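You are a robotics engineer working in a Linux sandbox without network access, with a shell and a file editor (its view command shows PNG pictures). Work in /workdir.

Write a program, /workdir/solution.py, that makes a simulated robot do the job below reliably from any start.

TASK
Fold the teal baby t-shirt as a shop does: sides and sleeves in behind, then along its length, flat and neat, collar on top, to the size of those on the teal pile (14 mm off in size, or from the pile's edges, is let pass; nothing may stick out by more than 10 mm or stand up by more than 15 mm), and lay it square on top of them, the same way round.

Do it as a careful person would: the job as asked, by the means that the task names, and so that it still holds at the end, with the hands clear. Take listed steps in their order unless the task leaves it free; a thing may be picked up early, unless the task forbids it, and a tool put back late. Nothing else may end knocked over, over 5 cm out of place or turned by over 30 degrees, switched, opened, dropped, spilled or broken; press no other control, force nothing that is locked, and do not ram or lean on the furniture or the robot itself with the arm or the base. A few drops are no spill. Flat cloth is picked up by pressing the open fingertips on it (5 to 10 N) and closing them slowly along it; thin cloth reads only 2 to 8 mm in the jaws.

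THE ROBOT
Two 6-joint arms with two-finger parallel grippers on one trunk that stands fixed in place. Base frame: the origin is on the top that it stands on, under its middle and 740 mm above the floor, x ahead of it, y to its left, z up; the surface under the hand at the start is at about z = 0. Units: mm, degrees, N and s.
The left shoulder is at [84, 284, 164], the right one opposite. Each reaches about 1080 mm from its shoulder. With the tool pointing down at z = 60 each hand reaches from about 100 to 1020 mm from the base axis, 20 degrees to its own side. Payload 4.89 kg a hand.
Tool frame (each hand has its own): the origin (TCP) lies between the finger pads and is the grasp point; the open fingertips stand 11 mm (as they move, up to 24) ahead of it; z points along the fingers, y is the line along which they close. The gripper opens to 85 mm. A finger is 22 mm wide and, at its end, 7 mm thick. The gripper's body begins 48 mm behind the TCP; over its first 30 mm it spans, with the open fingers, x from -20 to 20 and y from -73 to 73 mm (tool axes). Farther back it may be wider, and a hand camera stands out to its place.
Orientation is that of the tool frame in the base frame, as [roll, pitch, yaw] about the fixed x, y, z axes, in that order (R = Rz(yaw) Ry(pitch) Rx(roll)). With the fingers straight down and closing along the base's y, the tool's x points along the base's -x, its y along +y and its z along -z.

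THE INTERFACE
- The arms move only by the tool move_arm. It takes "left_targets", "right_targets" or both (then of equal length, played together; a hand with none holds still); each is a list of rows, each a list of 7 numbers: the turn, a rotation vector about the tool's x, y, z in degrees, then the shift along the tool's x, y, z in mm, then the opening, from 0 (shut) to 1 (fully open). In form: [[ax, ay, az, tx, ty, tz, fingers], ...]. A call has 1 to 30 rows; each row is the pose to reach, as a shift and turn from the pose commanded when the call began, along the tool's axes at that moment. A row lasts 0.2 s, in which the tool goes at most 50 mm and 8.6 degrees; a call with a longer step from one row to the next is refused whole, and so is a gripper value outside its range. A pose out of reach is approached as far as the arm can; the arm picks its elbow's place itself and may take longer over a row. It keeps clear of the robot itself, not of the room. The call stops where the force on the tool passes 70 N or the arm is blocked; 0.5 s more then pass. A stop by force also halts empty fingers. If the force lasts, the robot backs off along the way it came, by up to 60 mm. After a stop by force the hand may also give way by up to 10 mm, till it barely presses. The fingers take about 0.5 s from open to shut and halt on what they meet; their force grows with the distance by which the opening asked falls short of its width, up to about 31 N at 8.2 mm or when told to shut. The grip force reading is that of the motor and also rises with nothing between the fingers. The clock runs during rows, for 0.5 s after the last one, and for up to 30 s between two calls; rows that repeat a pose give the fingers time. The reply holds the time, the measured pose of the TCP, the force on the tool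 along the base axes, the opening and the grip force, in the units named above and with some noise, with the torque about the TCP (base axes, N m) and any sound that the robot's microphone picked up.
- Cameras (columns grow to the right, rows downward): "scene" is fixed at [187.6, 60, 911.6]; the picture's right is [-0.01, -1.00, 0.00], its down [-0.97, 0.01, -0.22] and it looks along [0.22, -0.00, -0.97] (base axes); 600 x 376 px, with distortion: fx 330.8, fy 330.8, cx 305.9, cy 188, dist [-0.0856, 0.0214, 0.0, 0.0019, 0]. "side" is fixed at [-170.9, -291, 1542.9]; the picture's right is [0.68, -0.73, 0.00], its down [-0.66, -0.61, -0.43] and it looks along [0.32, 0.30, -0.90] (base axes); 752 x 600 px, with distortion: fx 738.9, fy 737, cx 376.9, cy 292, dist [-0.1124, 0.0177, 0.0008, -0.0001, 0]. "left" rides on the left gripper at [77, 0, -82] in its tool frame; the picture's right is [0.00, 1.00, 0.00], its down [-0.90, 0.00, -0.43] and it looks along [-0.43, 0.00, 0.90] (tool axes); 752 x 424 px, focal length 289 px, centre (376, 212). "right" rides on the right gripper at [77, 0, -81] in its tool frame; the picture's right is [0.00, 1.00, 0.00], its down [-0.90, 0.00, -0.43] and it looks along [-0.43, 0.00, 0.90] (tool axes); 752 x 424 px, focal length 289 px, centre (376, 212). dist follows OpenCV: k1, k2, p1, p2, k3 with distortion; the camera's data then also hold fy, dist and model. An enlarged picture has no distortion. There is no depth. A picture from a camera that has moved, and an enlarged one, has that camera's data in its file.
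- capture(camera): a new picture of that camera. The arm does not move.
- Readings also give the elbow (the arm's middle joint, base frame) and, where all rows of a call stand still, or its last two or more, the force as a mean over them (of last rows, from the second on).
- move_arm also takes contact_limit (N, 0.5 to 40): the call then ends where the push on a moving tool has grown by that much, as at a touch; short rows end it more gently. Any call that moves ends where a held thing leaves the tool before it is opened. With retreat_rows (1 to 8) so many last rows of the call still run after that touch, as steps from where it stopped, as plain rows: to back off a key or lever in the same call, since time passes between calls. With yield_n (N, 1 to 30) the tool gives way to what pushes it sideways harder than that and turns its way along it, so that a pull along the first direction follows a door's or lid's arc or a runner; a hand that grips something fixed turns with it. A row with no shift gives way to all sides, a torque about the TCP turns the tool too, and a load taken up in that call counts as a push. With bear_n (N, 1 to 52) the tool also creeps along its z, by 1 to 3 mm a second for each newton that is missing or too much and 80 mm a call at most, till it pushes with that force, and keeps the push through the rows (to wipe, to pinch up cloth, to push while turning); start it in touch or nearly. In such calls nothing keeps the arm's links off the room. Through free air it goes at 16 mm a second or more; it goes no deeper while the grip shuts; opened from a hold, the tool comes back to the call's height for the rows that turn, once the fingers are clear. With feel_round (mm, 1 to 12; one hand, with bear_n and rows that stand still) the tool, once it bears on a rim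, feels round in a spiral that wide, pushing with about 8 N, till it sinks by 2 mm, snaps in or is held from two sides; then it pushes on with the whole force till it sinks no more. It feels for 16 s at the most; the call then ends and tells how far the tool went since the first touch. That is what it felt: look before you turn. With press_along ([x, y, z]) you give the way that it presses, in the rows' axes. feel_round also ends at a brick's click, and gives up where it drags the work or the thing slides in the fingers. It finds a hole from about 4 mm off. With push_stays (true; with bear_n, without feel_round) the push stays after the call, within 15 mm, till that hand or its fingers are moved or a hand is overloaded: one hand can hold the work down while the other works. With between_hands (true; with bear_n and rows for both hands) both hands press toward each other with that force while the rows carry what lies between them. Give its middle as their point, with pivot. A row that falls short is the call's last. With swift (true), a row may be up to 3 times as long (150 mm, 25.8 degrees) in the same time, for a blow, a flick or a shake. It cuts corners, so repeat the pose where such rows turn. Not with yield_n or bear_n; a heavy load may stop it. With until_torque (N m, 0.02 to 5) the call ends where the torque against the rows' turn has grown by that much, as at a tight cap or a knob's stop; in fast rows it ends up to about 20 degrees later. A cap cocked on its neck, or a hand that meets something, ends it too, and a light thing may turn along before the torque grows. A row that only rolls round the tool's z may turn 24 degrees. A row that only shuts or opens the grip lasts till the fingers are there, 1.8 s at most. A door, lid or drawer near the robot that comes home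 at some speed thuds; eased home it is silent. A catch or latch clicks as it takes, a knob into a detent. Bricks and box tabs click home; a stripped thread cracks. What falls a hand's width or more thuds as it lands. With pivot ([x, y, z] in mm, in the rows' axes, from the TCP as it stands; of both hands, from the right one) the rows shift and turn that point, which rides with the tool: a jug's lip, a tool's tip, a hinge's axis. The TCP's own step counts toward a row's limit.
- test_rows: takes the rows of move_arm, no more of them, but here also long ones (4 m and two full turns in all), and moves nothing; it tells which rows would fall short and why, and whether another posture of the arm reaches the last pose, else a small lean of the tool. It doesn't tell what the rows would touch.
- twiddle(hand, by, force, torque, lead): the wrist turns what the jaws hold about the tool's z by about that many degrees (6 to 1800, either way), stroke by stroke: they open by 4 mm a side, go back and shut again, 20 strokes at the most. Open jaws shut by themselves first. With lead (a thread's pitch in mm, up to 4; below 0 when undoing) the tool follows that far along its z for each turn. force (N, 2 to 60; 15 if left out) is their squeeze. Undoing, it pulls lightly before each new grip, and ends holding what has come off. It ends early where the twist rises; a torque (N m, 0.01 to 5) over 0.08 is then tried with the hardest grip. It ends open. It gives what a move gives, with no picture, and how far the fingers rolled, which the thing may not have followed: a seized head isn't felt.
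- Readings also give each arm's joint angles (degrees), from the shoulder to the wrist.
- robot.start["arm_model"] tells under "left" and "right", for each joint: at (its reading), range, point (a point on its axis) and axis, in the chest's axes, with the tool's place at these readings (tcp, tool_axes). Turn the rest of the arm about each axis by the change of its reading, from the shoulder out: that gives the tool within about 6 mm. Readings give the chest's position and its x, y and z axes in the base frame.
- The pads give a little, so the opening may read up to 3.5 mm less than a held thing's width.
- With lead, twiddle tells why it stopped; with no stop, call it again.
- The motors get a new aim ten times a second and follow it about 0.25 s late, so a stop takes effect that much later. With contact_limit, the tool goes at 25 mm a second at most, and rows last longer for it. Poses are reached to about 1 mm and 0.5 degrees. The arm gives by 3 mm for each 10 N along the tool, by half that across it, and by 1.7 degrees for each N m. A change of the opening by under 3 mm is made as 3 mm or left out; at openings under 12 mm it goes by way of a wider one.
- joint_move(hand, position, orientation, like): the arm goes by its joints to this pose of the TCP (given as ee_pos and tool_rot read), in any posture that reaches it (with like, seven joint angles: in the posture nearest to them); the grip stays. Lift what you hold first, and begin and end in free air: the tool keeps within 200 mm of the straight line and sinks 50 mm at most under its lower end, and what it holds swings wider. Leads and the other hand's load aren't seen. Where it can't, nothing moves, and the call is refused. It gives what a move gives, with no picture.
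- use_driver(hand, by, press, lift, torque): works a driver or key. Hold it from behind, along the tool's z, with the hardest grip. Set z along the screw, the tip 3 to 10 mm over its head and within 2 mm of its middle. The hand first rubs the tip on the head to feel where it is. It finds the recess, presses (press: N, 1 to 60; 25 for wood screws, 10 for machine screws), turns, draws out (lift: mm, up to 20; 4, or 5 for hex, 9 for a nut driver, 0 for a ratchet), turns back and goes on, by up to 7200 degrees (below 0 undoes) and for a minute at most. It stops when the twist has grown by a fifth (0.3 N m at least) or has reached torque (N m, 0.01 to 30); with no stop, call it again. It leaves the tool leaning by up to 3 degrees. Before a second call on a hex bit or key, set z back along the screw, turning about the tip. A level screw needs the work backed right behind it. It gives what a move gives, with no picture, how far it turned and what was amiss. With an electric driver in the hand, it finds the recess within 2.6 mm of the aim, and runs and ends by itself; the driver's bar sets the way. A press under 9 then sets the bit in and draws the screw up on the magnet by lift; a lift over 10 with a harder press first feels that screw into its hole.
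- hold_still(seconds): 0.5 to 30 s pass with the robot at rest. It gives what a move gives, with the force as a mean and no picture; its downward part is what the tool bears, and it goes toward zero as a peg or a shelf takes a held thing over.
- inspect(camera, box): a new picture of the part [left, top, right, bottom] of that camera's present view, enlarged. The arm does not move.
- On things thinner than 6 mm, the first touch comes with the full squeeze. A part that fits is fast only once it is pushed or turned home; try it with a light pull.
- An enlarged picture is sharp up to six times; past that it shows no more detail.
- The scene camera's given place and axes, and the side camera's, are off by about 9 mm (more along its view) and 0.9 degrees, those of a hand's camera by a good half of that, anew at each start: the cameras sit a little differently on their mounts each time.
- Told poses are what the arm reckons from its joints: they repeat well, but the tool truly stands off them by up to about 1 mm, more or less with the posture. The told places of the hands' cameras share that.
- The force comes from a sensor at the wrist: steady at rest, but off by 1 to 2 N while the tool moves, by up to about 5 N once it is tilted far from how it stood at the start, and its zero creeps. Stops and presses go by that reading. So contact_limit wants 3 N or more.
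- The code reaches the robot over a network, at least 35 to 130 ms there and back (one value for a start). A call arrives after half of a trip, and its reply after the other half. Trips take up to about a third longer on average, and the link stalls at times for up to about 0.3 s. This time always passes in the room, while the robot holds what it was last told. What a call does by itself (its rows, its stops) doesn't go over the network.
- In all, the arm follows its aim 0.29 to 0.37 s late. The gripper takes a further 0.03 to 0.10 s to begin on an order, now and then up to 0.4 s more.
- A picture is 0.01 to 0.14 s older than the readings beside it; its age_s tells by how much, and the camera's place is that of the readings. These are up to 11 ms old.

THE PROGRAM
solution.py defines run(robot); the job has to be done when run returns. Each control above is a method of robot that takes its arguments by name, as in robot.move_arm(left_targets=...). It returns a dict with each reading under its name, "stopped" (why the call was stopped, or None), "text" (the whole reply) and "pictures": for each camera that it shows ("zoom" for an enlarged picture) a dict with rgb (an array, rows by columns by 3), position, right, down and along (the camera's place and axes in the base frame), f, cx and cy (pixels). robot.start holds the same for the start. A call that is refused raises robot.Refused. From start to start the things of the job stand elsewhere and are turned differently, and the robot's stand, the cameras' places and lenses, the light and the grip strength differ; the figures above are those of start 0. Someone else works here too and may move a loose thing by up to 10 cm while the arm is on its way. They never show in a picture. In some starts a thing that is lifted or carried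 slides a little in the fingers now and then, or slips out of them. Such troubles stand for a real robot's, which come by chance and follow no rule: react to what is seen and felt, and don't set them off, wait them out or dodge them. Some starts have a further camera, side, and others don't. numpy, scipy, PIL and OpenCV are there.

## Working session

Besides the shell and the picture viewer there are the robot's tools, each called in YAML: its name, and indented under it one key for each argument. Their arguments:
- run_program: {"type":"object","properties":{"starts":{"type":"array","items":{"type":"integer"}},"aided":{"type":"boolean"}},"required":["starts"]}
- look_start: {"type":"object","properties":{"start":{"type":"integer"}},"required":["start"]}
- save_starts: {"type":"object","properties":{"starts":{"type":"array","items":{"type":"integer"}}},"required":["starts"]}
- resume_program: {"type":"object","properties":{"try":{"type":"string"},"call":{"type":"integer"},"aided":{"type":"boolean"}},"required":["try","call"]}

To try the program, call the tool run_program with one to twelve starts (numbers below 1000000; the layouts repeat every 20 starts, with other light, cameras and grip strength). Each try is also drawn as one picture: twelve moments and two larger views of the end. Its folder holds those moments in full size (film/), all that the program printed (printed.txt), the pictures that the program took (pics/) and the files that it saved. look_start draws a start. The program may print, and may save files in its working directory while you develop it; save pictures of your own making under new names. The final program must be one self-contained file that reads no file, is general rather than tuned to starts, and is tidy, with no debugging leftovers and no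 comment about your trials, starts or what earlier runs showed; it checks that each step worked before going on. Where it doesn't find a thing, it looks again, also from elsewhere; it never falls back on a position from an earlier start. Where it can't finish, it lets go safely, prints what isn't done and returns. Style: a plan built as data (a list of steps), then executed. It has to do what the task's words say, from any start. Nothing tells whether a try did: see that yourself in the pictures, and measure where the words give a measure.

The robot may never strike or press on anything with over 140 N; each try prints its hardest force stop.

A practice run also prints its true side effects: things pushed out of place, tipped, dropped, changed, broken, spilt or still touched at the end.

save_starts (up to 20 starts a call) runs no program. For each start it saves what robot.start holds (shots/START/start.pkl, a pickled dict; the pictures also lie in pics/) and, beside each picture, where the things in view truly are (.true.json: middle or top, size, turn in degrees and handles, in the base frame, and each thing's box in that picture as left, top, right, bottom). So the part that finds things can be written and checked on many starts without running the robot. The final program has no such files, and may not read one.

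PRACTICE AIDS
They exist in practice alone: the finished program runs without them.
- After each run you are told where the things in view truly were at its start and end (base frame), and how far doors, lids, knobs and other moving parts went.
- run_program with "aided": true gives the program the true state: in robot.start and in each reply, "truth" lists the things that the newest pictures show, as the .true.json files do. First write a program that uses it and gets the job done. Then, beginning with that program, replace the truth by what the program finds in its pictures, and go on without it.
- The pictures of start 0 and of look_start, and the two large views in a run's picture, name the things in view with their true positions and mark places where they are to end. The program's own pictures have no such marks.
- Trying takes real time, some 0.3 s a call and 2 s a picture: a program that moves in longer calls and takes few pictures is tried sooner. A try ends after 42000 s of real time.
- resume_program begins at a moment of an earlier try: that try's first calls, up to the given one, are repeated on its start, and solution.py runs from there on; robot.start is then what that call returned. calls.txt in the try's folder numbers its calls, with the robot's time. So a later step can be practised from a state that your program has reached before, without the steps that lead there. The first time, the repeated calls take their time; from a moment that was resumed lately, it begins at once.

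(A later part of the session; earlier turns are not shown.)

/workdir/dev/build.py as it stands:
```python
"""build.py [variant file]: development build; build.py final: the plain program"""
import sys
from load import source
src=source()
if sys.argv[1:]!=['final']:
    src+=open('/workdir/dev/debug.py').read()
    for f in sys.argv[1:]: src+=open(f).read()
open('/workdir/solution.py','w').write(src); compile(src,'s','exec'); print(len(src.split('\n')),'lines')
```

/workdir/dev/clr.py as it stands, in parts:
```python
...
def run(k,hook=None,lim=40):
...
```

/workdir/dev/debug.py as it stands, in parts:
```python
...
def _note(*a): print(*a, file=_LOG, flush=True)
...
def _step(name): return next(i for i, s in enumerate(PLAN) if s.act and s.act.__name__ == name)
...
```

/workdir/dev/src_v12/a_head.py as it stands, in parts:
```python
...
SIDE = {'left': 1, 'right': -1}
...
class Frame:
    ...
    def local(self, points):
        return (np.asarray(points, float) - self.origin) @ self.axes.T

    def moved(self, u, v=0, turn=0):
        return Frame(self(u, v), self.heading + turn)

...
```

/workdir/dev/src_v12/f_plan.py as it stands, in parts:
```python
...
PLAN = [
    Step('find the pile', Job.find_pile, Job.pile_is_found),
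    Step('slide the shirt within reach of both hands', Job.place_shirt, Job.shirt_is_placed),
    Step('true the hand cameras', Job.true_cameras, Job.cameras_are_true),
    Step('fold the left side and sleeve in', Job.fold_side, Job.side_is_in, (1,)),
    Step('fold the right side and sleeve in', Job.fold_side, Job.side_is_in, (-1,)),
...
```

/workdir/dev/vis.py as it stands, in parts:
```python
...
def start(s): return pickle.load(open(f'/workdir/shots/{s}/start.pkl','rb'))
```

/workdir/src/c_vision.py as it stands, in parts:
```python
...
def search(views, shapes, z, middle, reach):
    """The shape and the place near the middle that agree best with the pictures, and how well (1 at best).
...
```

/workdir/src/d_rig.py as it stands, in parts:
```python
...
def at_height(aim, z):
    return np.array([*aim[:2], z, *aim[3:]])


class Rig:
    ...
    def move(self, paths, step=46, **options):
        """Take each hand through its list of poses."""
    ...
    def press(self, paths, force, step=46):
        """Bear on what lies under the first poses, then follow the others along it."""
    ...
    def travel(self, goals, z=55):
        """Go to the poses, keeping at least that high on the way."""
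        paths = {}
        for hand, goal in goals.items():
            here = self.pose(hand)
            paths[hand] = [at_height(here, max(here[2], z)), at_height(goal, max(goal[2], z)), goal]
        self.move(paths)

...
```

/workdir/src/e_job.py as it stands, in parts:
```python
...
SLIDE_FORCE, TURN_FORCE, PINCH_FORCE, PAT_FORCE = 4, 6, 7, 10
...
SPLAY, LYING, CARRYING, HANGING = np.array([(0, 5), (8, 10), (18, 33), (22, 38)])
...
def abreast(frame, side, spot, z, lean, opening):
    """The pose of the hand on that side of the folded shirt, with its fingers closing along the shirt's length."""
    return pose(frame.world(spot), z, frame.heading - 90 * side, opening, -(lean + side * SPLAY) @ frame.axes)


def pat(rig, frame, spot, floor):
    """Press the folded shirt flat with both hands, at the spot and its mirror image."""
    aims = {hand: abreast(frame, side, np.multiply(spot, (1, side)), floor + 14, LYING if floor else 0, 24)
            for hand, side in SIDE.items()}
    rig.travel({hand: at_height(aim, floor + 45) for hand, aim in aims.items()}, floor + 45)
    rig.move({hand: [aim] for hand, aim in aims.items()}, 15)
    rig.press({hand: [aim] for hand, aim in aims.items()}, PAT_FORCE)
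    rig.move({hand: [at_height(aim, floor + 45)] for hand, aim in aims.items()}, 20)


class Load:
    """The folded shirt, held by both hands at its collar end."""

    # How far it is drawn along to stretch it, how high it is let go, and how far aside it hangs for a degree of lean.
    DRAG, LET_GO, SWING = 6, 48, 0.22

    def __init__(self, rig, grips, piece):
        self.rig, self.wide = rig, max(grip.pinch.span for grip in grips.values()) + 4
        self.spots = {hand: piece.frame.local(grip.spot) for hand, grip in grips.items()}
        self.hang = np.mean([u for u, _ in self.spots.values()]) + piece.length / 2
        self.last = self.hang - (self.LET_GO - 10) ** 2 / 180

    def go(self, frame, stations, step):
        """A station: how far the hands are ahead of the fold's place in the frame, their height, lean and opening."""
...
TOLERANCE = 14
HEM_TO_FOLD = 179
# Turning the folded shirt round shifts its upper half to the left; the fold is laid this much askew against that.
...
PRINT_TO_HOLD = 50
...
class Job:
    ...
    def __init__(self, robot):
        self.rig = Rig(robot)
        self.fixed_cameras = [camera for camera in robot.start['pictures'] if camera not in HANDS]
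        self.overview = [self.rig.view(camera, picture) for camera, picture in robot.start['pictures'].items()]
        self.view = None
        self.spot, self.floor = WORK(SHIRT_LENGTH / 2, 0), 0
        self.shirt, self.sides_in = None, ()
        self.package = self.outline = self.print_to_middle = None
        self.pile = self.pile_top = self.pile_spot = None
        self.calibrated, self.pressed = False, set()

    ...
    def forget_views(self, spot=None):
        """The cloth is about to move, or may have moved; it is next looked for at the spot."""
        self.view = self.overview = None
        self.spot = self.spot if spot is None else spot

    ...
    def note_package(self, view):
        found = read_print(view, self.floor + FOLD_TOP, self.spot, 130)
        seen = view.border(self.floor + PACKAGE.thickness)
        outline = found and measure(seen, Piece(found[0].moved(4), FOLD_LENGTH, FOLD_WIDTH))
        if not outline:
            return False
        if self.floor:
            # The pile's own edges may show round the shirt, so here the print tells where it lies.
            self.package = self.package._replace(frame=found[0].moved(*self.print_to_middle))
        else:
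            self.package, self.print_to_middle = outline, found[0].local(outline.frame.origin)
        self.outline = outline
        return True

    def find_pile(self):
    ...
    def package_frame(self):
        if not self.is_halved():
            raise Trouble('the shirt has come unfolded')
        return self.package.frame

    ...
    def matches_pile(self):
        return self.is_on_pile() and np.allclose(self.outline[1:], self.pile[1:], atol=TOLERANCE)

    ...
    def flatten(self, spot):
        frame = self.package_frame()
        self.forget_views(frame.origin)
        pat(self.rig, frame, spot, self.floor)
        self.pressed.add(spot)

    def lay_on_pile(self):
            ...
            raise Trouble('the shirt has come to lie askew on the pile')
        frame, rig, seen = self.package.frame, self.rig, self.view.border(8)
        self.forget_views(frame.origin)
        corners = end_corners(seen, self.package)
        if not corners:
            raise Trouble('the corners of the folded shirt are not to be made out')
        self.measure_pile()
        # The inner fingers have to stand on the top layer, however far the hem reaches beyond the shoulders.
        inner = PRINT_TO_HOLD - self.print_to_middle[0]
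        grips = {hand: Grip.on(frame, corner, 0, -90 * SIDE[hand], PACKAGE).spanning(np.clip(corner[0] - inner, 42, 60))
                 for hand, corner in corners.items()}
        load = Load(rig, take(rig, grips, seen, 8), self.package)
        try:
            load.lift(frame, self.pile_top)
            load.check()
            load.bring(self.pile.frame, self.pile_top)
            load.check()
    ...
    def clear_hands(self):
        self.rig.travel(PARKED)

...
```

View /workdir/runs/013_start106/film.png

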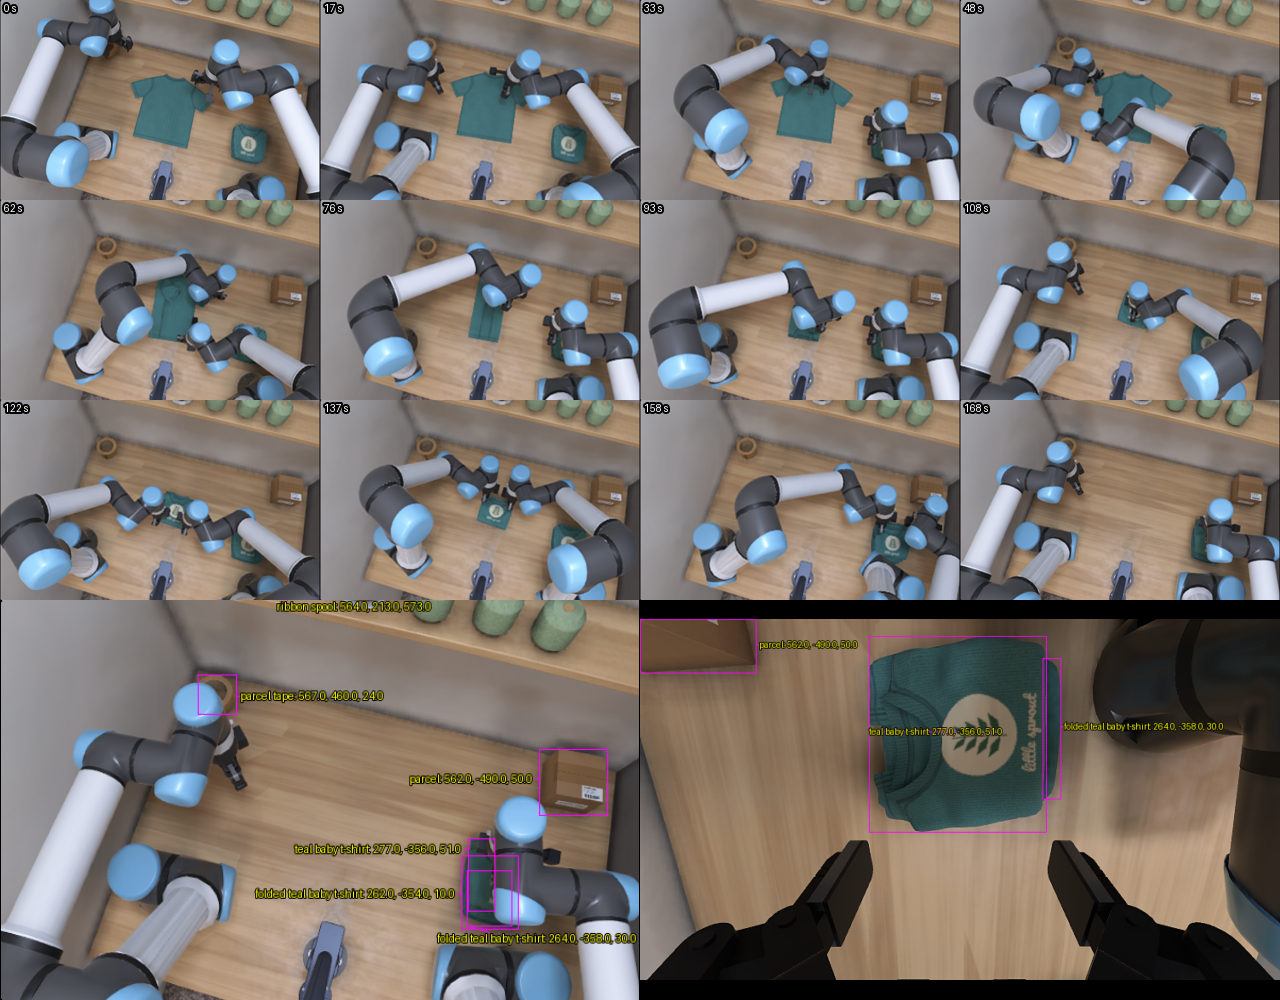

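```bash
cd /workdir/dev; cat fake.py; cat clr.py; cat fk2.py; cat load.py
```

```text
"""dry run of the whole program: IK + clearances + drawn pictures"""
import sys,cv2,numpy as np,inspect as insp
from dry import *
from load import load
def clip(poly,n,c):
    out=[]
    for a,b in zip(poly,np.roll(poly,-1,0)):
        da,db=a@n-c,b@n-c
        if da<=0: out.append(a)
        if da*db<0: out.append(a+(b-a)*da/(da-db))
    return np.array(out)
CIRC=np.array([[np.cos(t),np.sin(t)] for t in np.linspace(0,6.283,40)])
RECT=lambda a,b,c,d:np.array([[a,c],[b,c],[b,d],[a,d]],float)
TEAL=(70,105,103); WOOD=(200,160,125); CREAM=(200,185,160)
class Fake(Dry):
    def __init__(s,k,S,pile_at=None):
        super().__init__(k); s.S=S; o,a,_=frame(k); s.F=S.Frame(o,a); s.stage='flat'; s.tags=[]; s.miss=[]
        p=pile(k%20); s.P=pile_at or S.Frame(p['centre'][:2],p['yaw']+90); rng=np.random.default_rng(k)
        s.err={h:rng.normal(size=6)*[3,3,3,.3,.3,.3] for h in ARM}; s.bear=0; s.start['pictures']={c:s.draw(c,p) for c,p in s.start['pictures'].items()}
    def shapes(s):
        S=s.S; F=s.F; P=s.P; out=[(P.world(RECT(-84,84,-76,76)),30,TEAL),(P.world(CIRC*36+(-8,7)),40,CREAM),(P.world(RECT(-66,-56,-25,39)),40,(130,140,130))]
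        poly=S.SHIRT
        if s.stage!='flat': poly=clip(poly,np.array([0,1]),79)
        if s.stage not in('flat','half'): poly=clip(poly,np.array([0,-1]),79)
        if s.stage in('flat','half','strip'): return [(F.world(poly),1.5,TEAL)]+out
        if s.stage=='carried': return out
        z=8 if s.stage=='pack' else 48
        return out+[(F.world(clip(poly,np.array([-1,0]),-190)-(270,0)),z,TEAL),(F.world(RECT(-84,84,-79,79)),z,TEAL),(F.world(CIRC*35+(-4,0)),z+12,CREAM),(F.world(RECT(-62,-52,-32,32)),z+12,(130,140,130))]
    def draw(s,cam,pic):
        pic=dict(pic); V=s.S.View(pic)
        if cam in ARM: V.correct(s.err[cam])
        H,W=V.rgb.shape[:2]; im=np.full((H*2,W*2,3),WOOD,np.uint8)
        for pts,z,c in s.shapes():
            pts=np.vstack([np.linspace(a,b,8) for a,b in zip(pts,np.roll(pts,-1,0))])
            P3=np.c_[pts,np.full(len(pts),z)]; ok=(P3-V.place)@V.axes[2]>20
            if ok.sum()>2: cv2.fillPoly(im,[np.round((V.pixels(P3[ok])*2+0.5)*8).astype(np.int32)],c,shift=3)
        pic['rgb']=cv2.resize(im,(W,H),interpolation=cv2.INTER_AREA); return pic
    def capture(s,camera):
        pic=dict(s.start['pictures'][camera])
        if camera in ARM:
            p,R=s.pose[camera]; pic.update(position=p+R@[77,0,-82],right=R@[0,1,0],down=R@unit([-0.9,0,-0.43]),along=R@unit([-0.43,0,0.9]))
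        return dict(s.reply(),pictures={camera:s.draw(camera,pic)})
    def test_rows(s,**kw): return s.reply()
    def reply(s):
        r=super().reply()
        for h in ARM: r[h+'_grip_width']=max(s.w[h],6); r[h+'_wrist_force']=[0,0,s.bear]
        return r
    def move_arm(s,**kw):
        s.bear=kw.get('bear_n',0); s.tags.append('/'.join(f.function for f in insp.stack(0)[1:5] if f.filename=='sol' and f.function not in('move','carry_out','run')))
        return super().move_arm(**kw)
def dry(k,over={},pile_at=None,verbose=False,lim=8,hook=None):
    S=load(); S.__dict__.update({a:(b(S) if callable(b) else b) for a,b in over.items()}); R=Fake(k,S,pile_at and S.Frame(*pile_at))
    if hook: hook(S,R)
    f0,p0,l0=S.fold,S.Rig.press,S.take
    def fold(*a,**kw):
        f0(*a,**kw); R.stage={'flat':'half','half':'strip','strip':'pack'}[R.stage]
        if R.stage=='pack': R.F=R.F.moved(86,0,180)
    def press(self,paths,*a,**kw):
        p0(self,paths,*a,**kw); P=list(paths.values())
        if P[0][-1][6]>50:
            a,b=(S.Frame(np.mean([p[i][:2] for p in P],0),P[0][i][3]) for i in (0,-1))
            R.F=S.Frame(b.world(a.local(R.F.origin)),R.F.heading+b.heading-a.heading)
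    def take(*a,**kw):
        r=l0(*a,**kw)
        if R.stage in('pack','piled'): R.stage='carried'
        return r
    S.fold,S.Rig.press,S.take=fold,press,take
    y0=S.Load.release
    def lay(self,frame,top):
        y0(self,frame,top); R.stage='piled' if top else 'pack'; R.F=frame.moved(*R.miss.pop()) if R.miss else frame
    S.Load.release=lay
    j0=S.Job.__init__
    def init(self,r): j0(self,r); R.job=self
    S.Job.__init__=init
    S.run(R); bad=[]
    for n,(t,m) in enumerate(zip(R.tags,R.out)):
        if verbose: print(n,t,m)
        if m[0]<lim and (not bad or bad[-1][2:4]!=m[:2]): bad.append((n,t)+m)
    return R,bad
if __name__=='__main__':
    for k in map(int,sys.argv[1:]):
        R,bad=dry(k,verbose=len(sys.argv)==2)
        print(k,R.wall,round(R.t),bad,flush=True)
        if len(sys.argv)==2:
            for h in ARM: print(np.round(R.err[h],2),np.round(R.job.rig.camera_errors[h],2))
            print(R.job.pile.frame.origin,R.job.pile.frame.heading,R.job.pile_top,R.P.origin,R.P.heading)
"""least clearance per pair and step over whole dry runs, with margins taken off"""
import sys,numpy as np,fake,dry
from kin import *
LOW={}
def capsw(h,q,w):
    C=ARM[h].caps(q); a,b,r=C['kn']; m=(a+b)/2; f=0.72+0.28*w/85; C['kn']=(m+(a-m)*f,m+(b-m)*f,r); return C
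def run(k,hook=None,lim=40):
    low={}; cur=[None]
    def check(Q,wallx):
        R=cur[0]; C={h:capsw(h,Q[h],R.w[h]) for h in Q}; d=lambda x,y:round(segd(x[0],x[1],y[0],y[1])-x[2]-y[2])
        res=[(d(x,y),f'L{a}-R{b}') for a,x in C['left'].items() for b,y in C['right'].items()]
        res+=[(d(C[h][a],C[h][b]),f'{h[0]}{a}-{b}') for h in C for a in ('w2','w3','grip','fing','kn','cam') for b in ('base','shoulder','upper')]
        for v,n in res:
            key=(R.tags[-1].split('/')[-1] +':'+R.tags[-1].split('/')[0],n)
            if v<low.get(key,(lim,))[0]: low[key]=(v,k,len(R.tags))
        return (99,'')
    dry.check=check
    def hk(S,R):
        cur[0]=R
        if hook: hook(S,R)
    R,bad=fake.dry(k,hook=hk); return low,bad
if __name__=='__main__':
    import io,contextlib
    for k in map(int,sys.argv[1:]):
        f=io.StringIO()
        with contextlib.redirect_stdout(f): low,bad=run(k)
        if bad or 'lies folded' not in f.getvalue(): print(k,bad,f.getvalue())
        for key,v in low.items():
            if v<LOW.get(key,(99,)): LOW[key]=v
    for key,v in sorted(LOW.items(),key=lambda x:x[1][2]): print(key,v)
import fake,load,sys,os
os.chdir('/tmp')
def ld():
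    import types; m=types.ModuleType('sol'); exec(compile(open('/workdir/solution.py').read(),'sol','exec'),m.__dict__); return m
fake.load=ld
for k in map(int,sys.argv[1:]):
    R,bad=fake.dry(k); print(k,R.wall,round(R.t),bad,flush=True)
import glob
def source(parts='abcdefg'):
    return ''.join(open(f).read() for f in sorted(glob.glob('/workdir/src/[a-z]_*.py')) if f.split('/')[-1][0] in parts)
def load(parts='abcdefg'):
    import types; m=types.ModuleType('sol'); exec(compile(source(parts),'sol','exec'),m.__dict__); return m
```

```bash
cd /workdir; cp -r src dev/src_v13; python - <<'E'
import re
p='src/e_job.py'; s=open(p).read()
a=s.index('def pat(rig'); b=s.index('class Load:')
s=s[:a]+'''def bear_on(rig, frames, spot, floor, force, opening=24):
    """Bear on the folded shirt with both hands, at the spot and its mirror image, and slide it through the frames."""
    paths = {hand: [abreast(frame, side, np.multiply(spot, (1, side)), floor + 14, LYING if floor else 0, opening)
                    for frame in frames] for hand, side in SIDE.items()}
    rig.travel({hand: at_height(path[0], floor + 45) for hand, path in paths.items()}, floor + 45)
    rig.move({hand: path[:1] for hand, path in paths.items()}, 15)
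    rig.press(paths, force, step=4)
    rig.move({hand: [at_height(path[-1], floor + 45)] for hand, path in paths.items()}, 20)


'''+s[b:]
s=s.replace("pat(self.rig, frame, spot, self.floor)","bear_on(self.rig, [frame], spot, self.floor, PAT_FORCE)")
s=s.replace('''        if not outline:
            return False
        if self.floor:
            # The pile's own edges may show round the shirt, so here the print tells where it lies.
            self.package = self.package._replace(frame=found[0].moved(*self.print_to_middle))
        else:
            self.package, self.print_to_middle = outline, found[0].local(outline.frame.origin)
        self.outline = outline
        return True
''','''        if outline:
            self.package, self.disc = outline, found[0].origin
        return bool(outline)
''')
s=s.replace("self.package = self.outline = self.print_to_middle = None","self.package = self.disc = None")
s=s.replace("np.allclose(self.outline[1:]","np.allclose(self.package[1:]")
s=s.replace("inner = PRINT_TO_HOLD - self.print_to_middle[0]","inner = frame.local(self.disc)[0] + PRINT_TO_HOLD")
s=s.replace("HEM_TO_FOLD = 179","HEM_TO_FOLD = 183")
open(p,'w').write(s)
E
cd dev; cat > t5.py <<'E'
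import clr,sys,io,contextlib,numpy as np
for u,op,lean in ((15,24,(8,10)),(15,60,(8,10)),(30,60,(8,10)),(30,24,(8,10)),(15,60,(12,18)),(0,60,(14,22))):
  out=[]
  for k in (11,0,13,5):
    def hook(S,R):
        def nudge(j):
            f=j.package.frame; S.LYING=np.array(lean); S.bear_on(j.rig,[f,f.moved(-8,-5)],(u,60),j.floor,4,op); j.pressed.add(S.COLLAR_END); j.forget_views()
        S.PLAN[9]=S.PLAN[9]._replace(act=lambda j,s:nudge(j))
    f=io.StringIO()
    with contextlib.redirect_stdout(f): low,bad=clr.run(k,hook)
    out.append((k,sorted((v[0],key[1]) for key,v in low.items() if 'bear_on' in key[0] and 'flatten' not in key[0] and 'cam-Rcam' not in key[1])[:2]))
  print(u,op,lean,out,flush=True)
E
OMP_NUM_THREADS=1 timeout 550 python t5.py
```

```text
15 24 (8, 10) [(11, [(35, 'rkn-shoulder'), (37, 'rkn-shoulder')]), (0, []), (13, []), (5, [(16, 'Lkn-Rshoulder'), (19, 'Lkn-Rshoulder')])]
15 60 (8, 10) [(11, [(29, 'rkn-shoulder'), (31, 'rkn-shoulder')]), (0, [(37, 'rkn-shoulder'), (39, 'rkn-shoulder')]), (13, []), (5, [(9, 'Lkn-Rshoulder'), (13, 'Lkn-Rshoulder')])]
30 60 (8, 10) [(11, [(39, 'rkn-shoulder')]), (0, []), (13, []), (5, [(29, 'Lkn-Rshoulder'), (32, 'Lkn-Rshoulder')])]
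30 24 (8, 10) [(11, []), (0, []), (13, []), (5, [(36, 'Lkn-Rshoulder'), (38, 'Lkn-Rshoulder')])]
15 60 (12, 18) [(11, []), (0, []), (13, []), (5, [])]
0 60 (14, 22) [(11, []), (0, []), (13, []), (5, [(39, 'Lkn-Rshoulder')])]
```

```bash
cd /workdir; python - <<'E'
p='src/e_job.py'; s=open(p).read()
s=s.replace('''    # How far it is drawn along to stretch it, how high it is let go, and how far aside it hangs for a degree of lean.
    DRAG, LET_GO, SWING = 6, 48, 0.22
''','''    # How far behind its place the fold is set down, how far short of theirs and how high the hands let go, and how
    # far aside the shirt hangs for a degree of their lean.
    DRAG, SHORT, LET_GO, SWING = 8, 10, 48, 0.22
''')
s=s.replace("self.last = self.hang - (self.LET_GO - 10) ** 2 / 180","self.last = self.hang - self.SHORT")
open(p,'w').write(s)
E
cd dev; cat > v14.py <<'E'
def _start():
    import os, re
    m = re.search(r'start(\d+)$', os.getcwd()); return int(m.group(1)) if m else 0
_K = [0]
def _vary(robot):
    order = [120, 121, 125, 126, 131, 133, 122, 124, 127, 130, 132, 138]
    _K[0] = order.index(_start()) if _start() in order else 0; _note('variant', _K[0] % 2, _K[0] // 2 % 2)
def _nudges(self):
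    global LYING
    force = (3, 6)[_K[0] % 2]; u, lean = ((30, (8, 10)), (10, (13, 19)))[_K[0] // 2 % 2]; LYING = np.array(lean)
    for d in ((-8, 0, 0), (8, 6, 0), (0, -6, 5)):
        f = self.package_frame(); self.forget_views(f.origin); _note('nudge', d)
        bear_on(self.rig, [f, f.moved(*d)], (u, 60), self.floor, force, 50)
    self.package_frame(); self.clear_hands(); _K[0] = -1
_ic = _step('clear_hands')
PLAN[_ic] = PLAN[_ic]._replace(act=_nudges, is_done=lambda j: _K[0] < 0)
PLAN[_step('lay_on_pile')] = PLAN[_step('lay_on_pile')]._replace(is_done=lambda j: j.package_frame() and j.floor > 0)
E
export OMP_NUM_THREADS=1; python build.py v14.py; python fk2.py 11 5 2; rm -f /tmp/my_*.png
```

```text
1152 lines
The shirt lies folded on the pile.
11 650.0 170 [(0, 'call/travel/place_shirt', -5, 'lw2-shelf', '1/15'), (16, 'call/fold/wrapped', 6, 'Lcam-Rcam', '13/14')]
The shirt lies folded on the pile.
5 650.0 175 [(16, 'call/fold/wrapped', 6, 'Lcam-Rcam', '13/14')]
The shirt lies folded on the pile.
2 650.0 177 [(0, 'call/travel/place_shirt', -9, 'rw2-shelf', '1/15'), (16, 'call/fold/wrapped', 6, 'Lcam-Rcam', '13/14')]
```

run_program:
  starts: [120,121,125,126,131,133,122,124,127,130,132,138]
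  aided: true

```text
start 120: the program ran to its end; ended at 209 s after 110 calls; force stops 0; side effects: none; picture: runs/014_start120/film.png
truly, at the start (base frame, mm): teal baby t-shirt middle [295.0, 38.0, 2.0], its own corners (two of the hem, then the upper outer ends) [[103.0, -84.0, 2.0], [123.0, 185.0, 5.0], [397.0, 240.0, 3.0], [367.0, -177.0, 3.0]], the middle of its top edge [455.0, 26.0, 2.0], 100% lying open; ribbon spool middle [564.0, 213.0, 573.0], turned -100.0 degrees; parcel tape middle [567.0, 460.0, 24.0], turned -86.0 degrees; folded teal baby t-shirt middle [273.0, -330.0, 30.0], turned -117.0 degrees; folded teal baby t-shirt middle [271.0, -327.0, 10.0], turned -120.0 degrees; ribbon spool middle [561.0, 86.0, 573.0], turned -83.0 degrees; twine ball middle [548.0, -24.0, 597.0], turned -87.0 degrees; twine ball middle [550.0, -122.0, 597.0], turned -95.0 degrees; twine ball middle [548.0, -214.0, 597.0], turned -92.0 degrees
truly, at the end (base frame, mm): teal baby t-shirt middle [269.0, -323.0, 50.0], its own corners (two of the hem, then the upper outer ends) [[363.0, -340.0, 51.0], [335.0, -392.0, 50.0], [293.0, -285.0, 55.0], [280.0, -367.0, 50.0]], the middle of its top edge [337.0, -352.0, 46.0], 29% lying open; folded teal baby t-shirt middle [273.0, -330.0, 30.0], turned -117.0 degrees; folded teal baby t-shirt middle [271.0, -327.0, 10.0], turned -120.0 degrees; parcel tape middle [567.0, 460.0, 24.0], turned -86.0 degrees; parcel middle [562.0, -490.0, 50.0], turned -86.0 degrees; ribbon spool middle [564.0, 213.0, 573.0], turned -100.0 degrees
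The shirt lies folded on the pile.

start 121: the program ran to its end; ended at 222 s after 115 calls; force stops 0; side effects: none; picture: runs/014_start121/film.png
truly, at the start (base frame, mm): teal baby t-shirt middle [316.0, 100.0, 2.0], its own corners (two of the hem, then the upper outer ends) [[206.0, -97.0, 2.0], [95.0, 148.0, 5.0], [310.0, 327.0, 3.0], [482.0, -54.0, 3.0]], the middle of its top edge [463.0, 167.0, 2.0], 100% lying open; parcel tape middle [567.0, 460.0, 24.0], turned -86.0 degrees; folded teal baby t-shirt middle [297.0, -384.0, 30.0], turned -71.0 degrees; folded teal baby t-shirt middle [293.0, -376.0, 10.0], turned -74.0 degrees
truly, at the end (base frame, mm): teal baby t-shirt middle [290.0, -384.0, 51.0], its own corners (two of the hem, then the upper outer ends) [[375.0, -326.0, 50.0], [389.0, -390.0, 52.0], [289.0, -340.0, 54.0], [307.0, -407.0, 47.0]], the middle of its top edge [356.0, -357.0, 46.0], 30% lying open; folded teal baby t-shirt middle [297.0, -385.0, 30.0], turned -71.0 degrees; folded teal baby t-shirt middle [293.0, -376.0, 10.0], turned -74.0 degrees; parcel tape middle [567.0, 460.0, 24.0], turned -86.0 degrees; parcel middle [562.0, -490.0, 50.0], turned -86.0 degrees
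The shirt lies folded on the pile.

start 125: the program ran to its end; ended at 207 s after 111 calls; force stops 0; side effects: none; picture: runs/014_start125/film.png
truly, at the start (base frame, mm): teal baby t-shirt middle [342.0, 92.0, 2.0], its own corners (two of the hem, then the upper outer ends) [[200.0, -84.0, 2.0], [133.0, 177.0, 5.0], [376.0, 316.0, 3.0], [479.0, -89.0, 3.0]], the middle of its top edge [498.0, 132.0, 2.0], 100% lying open; parcel tape middle [567.0, 460.0, 24.0], turned -86.0 degrees; folded teal baby t-shirt middle [252.0, -332.0, 30.0], turned -81.0 degrees; folded teal baby t-shirt middle [250.0, -325.0, 10.0], turned -84.0 degrees
truly, at the end (base frame, mm): teal baby t-shirt middle [243.0, -330.0, 51.0], its own corners (two of the hem, then the upper outer ends) [[326.0, -280.0, 50.0], [336.0, -341.0, 51.0], [224.0, -303.0, 54.0], [262.0, -350.0, 48.0]], the middle of its top edge [317.0, -316.0, 46.0], 29% lying open; folded teal baby t-shirt middle [252.0, -332.0, 30.0], turned -81.0 degrees; folded teal baby t-shirt middle [250.0, -325.0, 10.0], turned -84.0 degrees; parcel tape middle [567.0, 460.0, 24.0], turned -86.0 degrees; parcel middle [562.0, -490.0, 50.0], turned -86.0 degrees
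The shirt lies folded on the pile.

start 126: the program ran to its end; ended at 174 s after 101 calls; force stops 0; side effects: none; picture: runs/014_start126/film.png
truly, at the start (base frame, mm): teal baby t-shirt middle [342.0, 63.0, 2.0], its own corners (two of the hem, then the upper outer ends) [[164.0, -78.0, 2.0], [155.0, 191.0, 5.0], [422.0, 275.0, 3.0], [436.0, -143.0, 3.0]], the middle of its top edge [502.0, 68.0, 2.0], 100% lying open; parcel tape middle [567.0, 460.0, 24.0], turned -86.0 degrees; twine ball middle [548.0, -24.0, 597.0], turned -87.0 degrees; twine ball middle [548.0, -214.0, 597.0], turned -92.0 degrees; folded teal baby t-shirt middle [265.0, -357.0, 30.0], turned -87.0 degrees; folded teal baby t-shirt middle [262.0, -354.0, 10.0], turned -90.0 degrees
truly, at the end (base frame, mm): teal baby t-shirt middle [251.0, -356.0, 52.0], its own corners (two of the hem, then the upper outer ends) [[350.0, -314.0, 52.0], [355.0, -371.0, 52.0], [237.0, -336.0, 63.0], [258.0, -351.0, 45.0]], the middle of its top edge [314.0, -352.0, 46.0], 30% lying open; folded teal baby t-shirt middle [265.0, -357.0, 30.0], turned -87.0 degrees; folded teal baby t-shirt middle [262.0, -354.0, 10.0], turned -90.0 degrees; parcel tape middle [567.0, 460.0, 24.0], turned -86.0 degrees; parcel middle [562.0, -490.0, 50.0], turned -86.0 degrees
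Stopped: the shirt is not to be made out. Not done: lay it square on the pile; press its collar end flat; take the hands clear; have it match the pile in place and size.

start 131: the program ran to its end; ended at 204 s after 113 calls; force stops 0; side effects: none; picture: runs/014_start131/film.png
truly, at the start (base frame, mm): teal baby t-shirt middle [371.0, 94.0, 2.0], its own corners (two of the hem, then the upper outer ends) [[167.0, -2.0, 2.0], [219.0, 262.0, 5.0], [498.0, 282.0, 3.0], [417.0, -128.0, 3.0]], the middle of its top edge [529.0, 63.0, 2.0], 100% lying open; parcel tape middle [567.0, 460.0, 24.0], turned -86.0 degrees; folded teal baby t-shirt middle [189.0, -210.0, 30.0], turned -101.0 degrees; folded teal baby t-shirt middle [186.0, -214.0, 10.0], turned -103.0 degrees
truly, at the end (base frame, mm): teal baby t-shirt middle [178.0, -204.0, 51.0], its own corners (two of the hem, then the upper outer ends) [[276.0, -189.0, 51.0], [264.0, -249.0, 52.0], [191.0, -159.0, 54.0], [186.0, -226.0, 53.0]], the middle of its top edge [250.0, -211.0, 46.0], 29% lying open; folded teal baby t-shirt middle [189.0, -210.0, 30.0], turned -101.0 degrees; folded teal baby t-shirt middle [186.0, -214.0, 10.0], turned -103.0 degrees; parcel tape middle [567.0, 460.0, 24.0], turned -86.0 degrees; parcel middle [562.0, -490.0, 50.0], turned -86.0 degrees
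The shirt lies folded on the pile.

start 133: the program ran to its end; ended at 207 s after 112 calls; force stops 0; side effects: none; picture: runs/014_start133/film.png
truly, at the start (base frame, mm): teal baby t-shirt middle [342.0, 100.0, 2.0], its own corners (two of the hem, then the upper outer ends) [[166.0, -42.0, 2.0], [154.0, 227.0, 5.0], [420.0, 313.0, 3.0], [438.0, -105.0, 3.0]], the middle of its top edge [502.0, 107.0, 2.0], 100% lying open; parcel tape middle [617.0, 460.0, 24.0], turned -86.0 degrees; folded teal baby t-shirt middle [241.0, -269.0, 30.0], turned -101.0 degrees; folded teal baby t-shirt middle [238.0, -273.0, 10.0], turned -104.0 degrees
truly, at the end (base frame, mm): teal baby t-shirt middle [231.0, -266.0, 50.0], its own corners (two of the hem, then the upper outer ends) [[326.0, -258.0, 51.0], [314.0, -317.0, 52.0], [244.0, -230.0, 54.0], [250.0, -299.0, 50.0]], the middle of its top edge [305.0, -274.0, 46.0], 29% lying open; folded teal baby t-shirt middle [241.0, -269.0, 30.0], turned -101.0 degrees; folded teal baby t-shirt middle [238.0, -273.0, 10.0], turned -104.0 degrees
The shirt lies folded on the pile.

start 122: the program ran to its end; ended at 202 s after 110 calls; force stops 0; side effects: none; picture: runs/014_start122/film.png
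truly, at the start (base frame, mm): teal baby t-shirt middle [367.0, 76.0, 2.0], its own corners (two of the hem, then the upper outer ends) [[162.0, -21.0, 2.0], [214.0, 243.0, 5.0], [493.0, 265.0, 3.0], [413.0, -146.0, 3.0]], the middle of its top edge [524.0, 45.0, 2.0], 100% lying open; parcel tape middle [567.0, 460.0, 24.0], turned -86.0 degrees; folded teal baby t-shirt middle [373.0, -366.0, 30.0], turned -79.0 degrees; folded teal baby t-shirt middle [371.0, -358.0, 10.0], turned -82.0 degrees
truly, at the end (base frame, mm): teal baby t-shirt middle [363.0, -356.0, 51.0], its own corners (two of the hem, then the upper outer ends) [[455.0, -314.0, 50.0], [460.0, -376.0, 52.0], [367.0, -311.0, 60.0], [382.0, -380.0, 48.0]], the middle of its top edge [431.0, -355.0, 46.0], 29% lying open; folded teal baby t-shirt middle [373.0, -366.0, 30.0], turned -79.0 degrees; folded teal baby t-shirt middle [371.0, -358.0, 10.0], turned -82.0 degrees; parcel tape middle [567.0, 460.0, 24.0], turned -86.0 degrees; parcel middle [562.0, -490.0, 50.0], turned -86.0 degrees
The shirt lies folded on the pile.

start 124: the program ran to its end; ended at 201 s after 109 calls; force stops 0; side effects: none; picture: runs/014_start124/film.png
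truly, at the start (base frame, mm): teal baby t-shirt middle [242.0, 160.0, 2.0], its own corners (two of the hem, then the upper outer ends) [[80.0, 2.0, 2.0], [43.0, 269.0, 5.0], [300.0, 380.0, 3.0], [357.0, -35.0, 3.0]], the middle of its top edge [401.0, 182.0, 2.0], 100% lying open; parcel tape middle [517.0, 510.0, 24.0], turned -86.0 degrees; twine ball middle [498.0, 26.0, 597.0], turned -87.0 degrees; twine ball middle [501.0, -72.0, 597.0], turned -95.0 degrees; ribbon spool middle [511.0, 136.0, 573.0], turned -83.0 degrees; twine ball middle [498.0, -163.0, 597.0], turned -92.0 degrees; folded teal baby t-shirt middle [287.0, -335.0, 30.0], turned -91.0 degrees; folded teal baby t-shirt middle [284.0, -334.0, 10.0], turned -94.0 degrees
truly, at the end (base frame, mm): teal baby t-shirt middle [274.0, -335.0, 51.0], its own corners (two of the hem, then the upper outer ends) [[369.0, -301.0, 51.0], [364.0, -365.0, 51.0], [260.0, -308.0, 55.0], [280.0, -356.0, 47.0]], the middle of its top edge [345.0, -329.0, 46.0], 30% lying open; folded teal baby t-shirt middle [287.0, -335.0, 30.0], turned -91.0 degrees; folded teal baby t-shirt middle [284.0, -334.0, 10.0], turned -94.0 degrees; parcel tape middle [517.0, 510.0, 24.0], turned -86.0 degrees; parcel middle [512.0, -440.0, 50.0], turned -86.0 degrees; ribbon spool middle [511.0, 136.0, 573.0], turned -83.0 degrees
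The shirt lies folded on the pile.

start 127: the program ran to its end; ended at 205 s after 112 calls; force stops 0; side effects: none; picture: runs/014_start127/film.png
truly, at the start (base frame, mm): teal baby t-shirt middle [404.0, 120.0, 2.0], its own corners (two of the hem, then the upper outer ends) [[187.0, 55.0, 2.0], [279.0, 308.0, 5.0], [558.0, 286.0, 3.0], [416.0, -107.0, 3.0]], the middle of its top edge [556.0, 65.0, 2.0], 100% lying open; parcel tape middle [667.0, 460.0, 24.0], turned -86.0 degrees; twine ball middle [650.0, -122.0, 597.0], turned -95.0 degrees; twine ball middle [648.0, -24.0, 597.0], turned -87.0 degrees; twine ball middle [648.0, -214.0, 597.0], turned -92.0 degrees; ribbon spool middle [661.0, 86.0, 573.0], turned -83.0 degrees; ribbon spool middle [663.0, 332.0, 573.0], turned -80.0 degrees; ribbon spool middle [664.0, 213.0, 573.0], turned -100.0 degrees; folded teal baby t-shirt middle [314.0, -338.0, 30.0], turned -81.0 degrees; folded teal baby t-shirt middle [312.0, -330.0, 10.0], turned -84.0 degrees
truly, at the end (base frame, mm): teal baby t-shirt middle [299.0, -337.0, 50.0], its own corners (two of the hem, then the upper outer ends) [[386.0, -287.0, 51.0], [396.0, -348.0, 51.0], [291.0, -297.0, 54.0], [316.0, -371.0, 50.0]], the middle of its top edge [373.0, -321.0, 46.0], 29% lying open; folded teal baby t-shirt middle [314.0, -338.0, 30.0], turned -81.0 degrees; folded teal baby t-shirt middle [312.0, -330.0, 10.0], turned -84.0 degrees; parcel tape middle [667.0, 460.0, 24.0], turned -86.0 degrees
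The shirt lies folded on the pile.

start 130: the program ran to its end; ended at 212 s after 113 calls; force stops 0; side effects: none; picture: runs/014_start130/film.png
truly, at the start (base frame, mm): teal baby t-shirt middle [253.0, 86.0, 2.0], its own corners (two of the hem, then the upper outer ends) [[95.0, -76.0, 2.0], [51.0, 190.0, 5.0], [305.0, 307.0, 3.0], [373.0, -106.0, 3.0]], the middle of its top edge [411.0, 112.0, 2.0], 100% lying open; parcel tape middle [567.0, 460.0, 24.0], turned -86.0 degrees; folded teal baby t-shirt middle [301.0, -342.0, 30.0], turned -113.0 degrees; folded teal baby t-shirt middle [298.0, -342.0, 10.0], turned -116.0 degrees; twine ball middle [550.0, -122.0, 597.0], turned -95.0 degrees; twine ball middle [548.0, -24.0, 597.0], turned -87.0 degrees; twine ball middle [548.0, -214.0, 597.0], turned -92.0 degrees
truly, at the end (base frame, mm): teal baby t-shirt middle [297.0, -333.0, 51.0], its own corners (two of the hem, then the upper outer ends) [[393.0, -340.0, 51.0], [366.0, -397.0, 50.0], [309.0, -293.0, 62.0], [300.0, -378.0, 50.0]], the middle of its top edge [365.0, -363.0, 46.0], 29% lying open; folded teal baby t-shirt middle [301.0, -342.0, 30.0], turned -113.0 degrees; folded teal baby t-shirt middle [298.0, -342.0, 10.0], turned -116.0 degrees; parcel tape middle [567.0, 460.0, 24.0], turned -86.0 degrees; parcel middle [562.0, -490.0, 50.0], turned -86.0 degrees
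The shirt lies folded on the pile.

start 132: the program ran to its end; ended at 214 s after 112 calls; force stops 0; side effects: none; picture: runs/014_start132/film.png
truly, at the start (base frame, mm): teal baby t-shirt middle [466.0, 133.0, 2.0], its own corners (two of the hem, then the upper outer ends) [[271.0, 17.0, 2.0], [297.0, 285.0, 5.0], [573.0, 333.0, 3.0], [533.0, -83.0, 3.0]], the middle of its top edge [626.0, 118.0, 2.0], 100% lying open; parcel tape middle [667.0, 460.0, 24.0], turned -86.0 degrees
truly, at the end (base frame, mm): teal baby t-shirt middle [279.0, -340.0, 51.0], its own corners (two of the hem, then the upper outer ends) [[380.0, -316.0, 52.0], [373.0, -381.0, 53.0], [285.0, -293.0, 58.0], [280.0, -356.0, 54.0]], the middle of its top edge [346.0, -341.0, 46.0], 30% lying open; folded teal baby t-shirt middle [290.0, -345.0, 30.0], turned -95.0 degrees; folded teal baby t-shirt middle [287.0, -346.0, 10.0], turned -97.0 degrees; parcel tape middle [667.0, 460.0, 24.0], turned -86.0 degrees
The shirt lies folded on the pile.

start 138: the program ran to its end; ended at 203 s after 109 calls; force stops 0; side effects: none; picture: runs/014_start138/film.png
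truly, at the start (base frame, mm): teal baby t-shirt middle [297.0, 61.0, 2.0], its own corners (two of the hem, then the upper outer ends) [[78.0, 3.0, 2.0], [178.0, 253.0, 5.0], [456.0, 222.0, 3.0], [301.0, -166.0, 3.0]], the middle of its top edge [447.0, 1.0, 2.0], 100% lying open; folded teal baby t-shirt middle [333.0, -271.0, 30.0], turned -106.0 degrees; parcel tape middle [567.0, 460.0, 24.0], turned -86.0 degrees; folded teal baby t-shirt middle [329.0, -275.0, 10.0], turned -108.0 degrees
truly, at the end (base frame, mm): teal baby t-shirt middle [317.0, -263.0, 51.0], its own corners (two of the hem, then the upper outer ends) [[416.0, -260.0, 51.0], [399.0, -321.0, 51.0], [325.0, -222.0, 53.0], [308.0, -282.0, 53.0]], the middle of its top edge [387.0, -278.0, 46.0], 30% lying open; folded teal baby t-shirt middle [332.0, -271.0, 30.0], turned -106.0 degrees; folded teal baby t-shirt middle [329.0, -275.0, 10.0], turned -108.0 degrees; parcel tape middle [567.0, 460.0, 24.0], turned -86.0 degrees; parcel middle [562.0, -490.0, 50.0], turned -86.0 degrees
The shirt lies folded on the pile.
```

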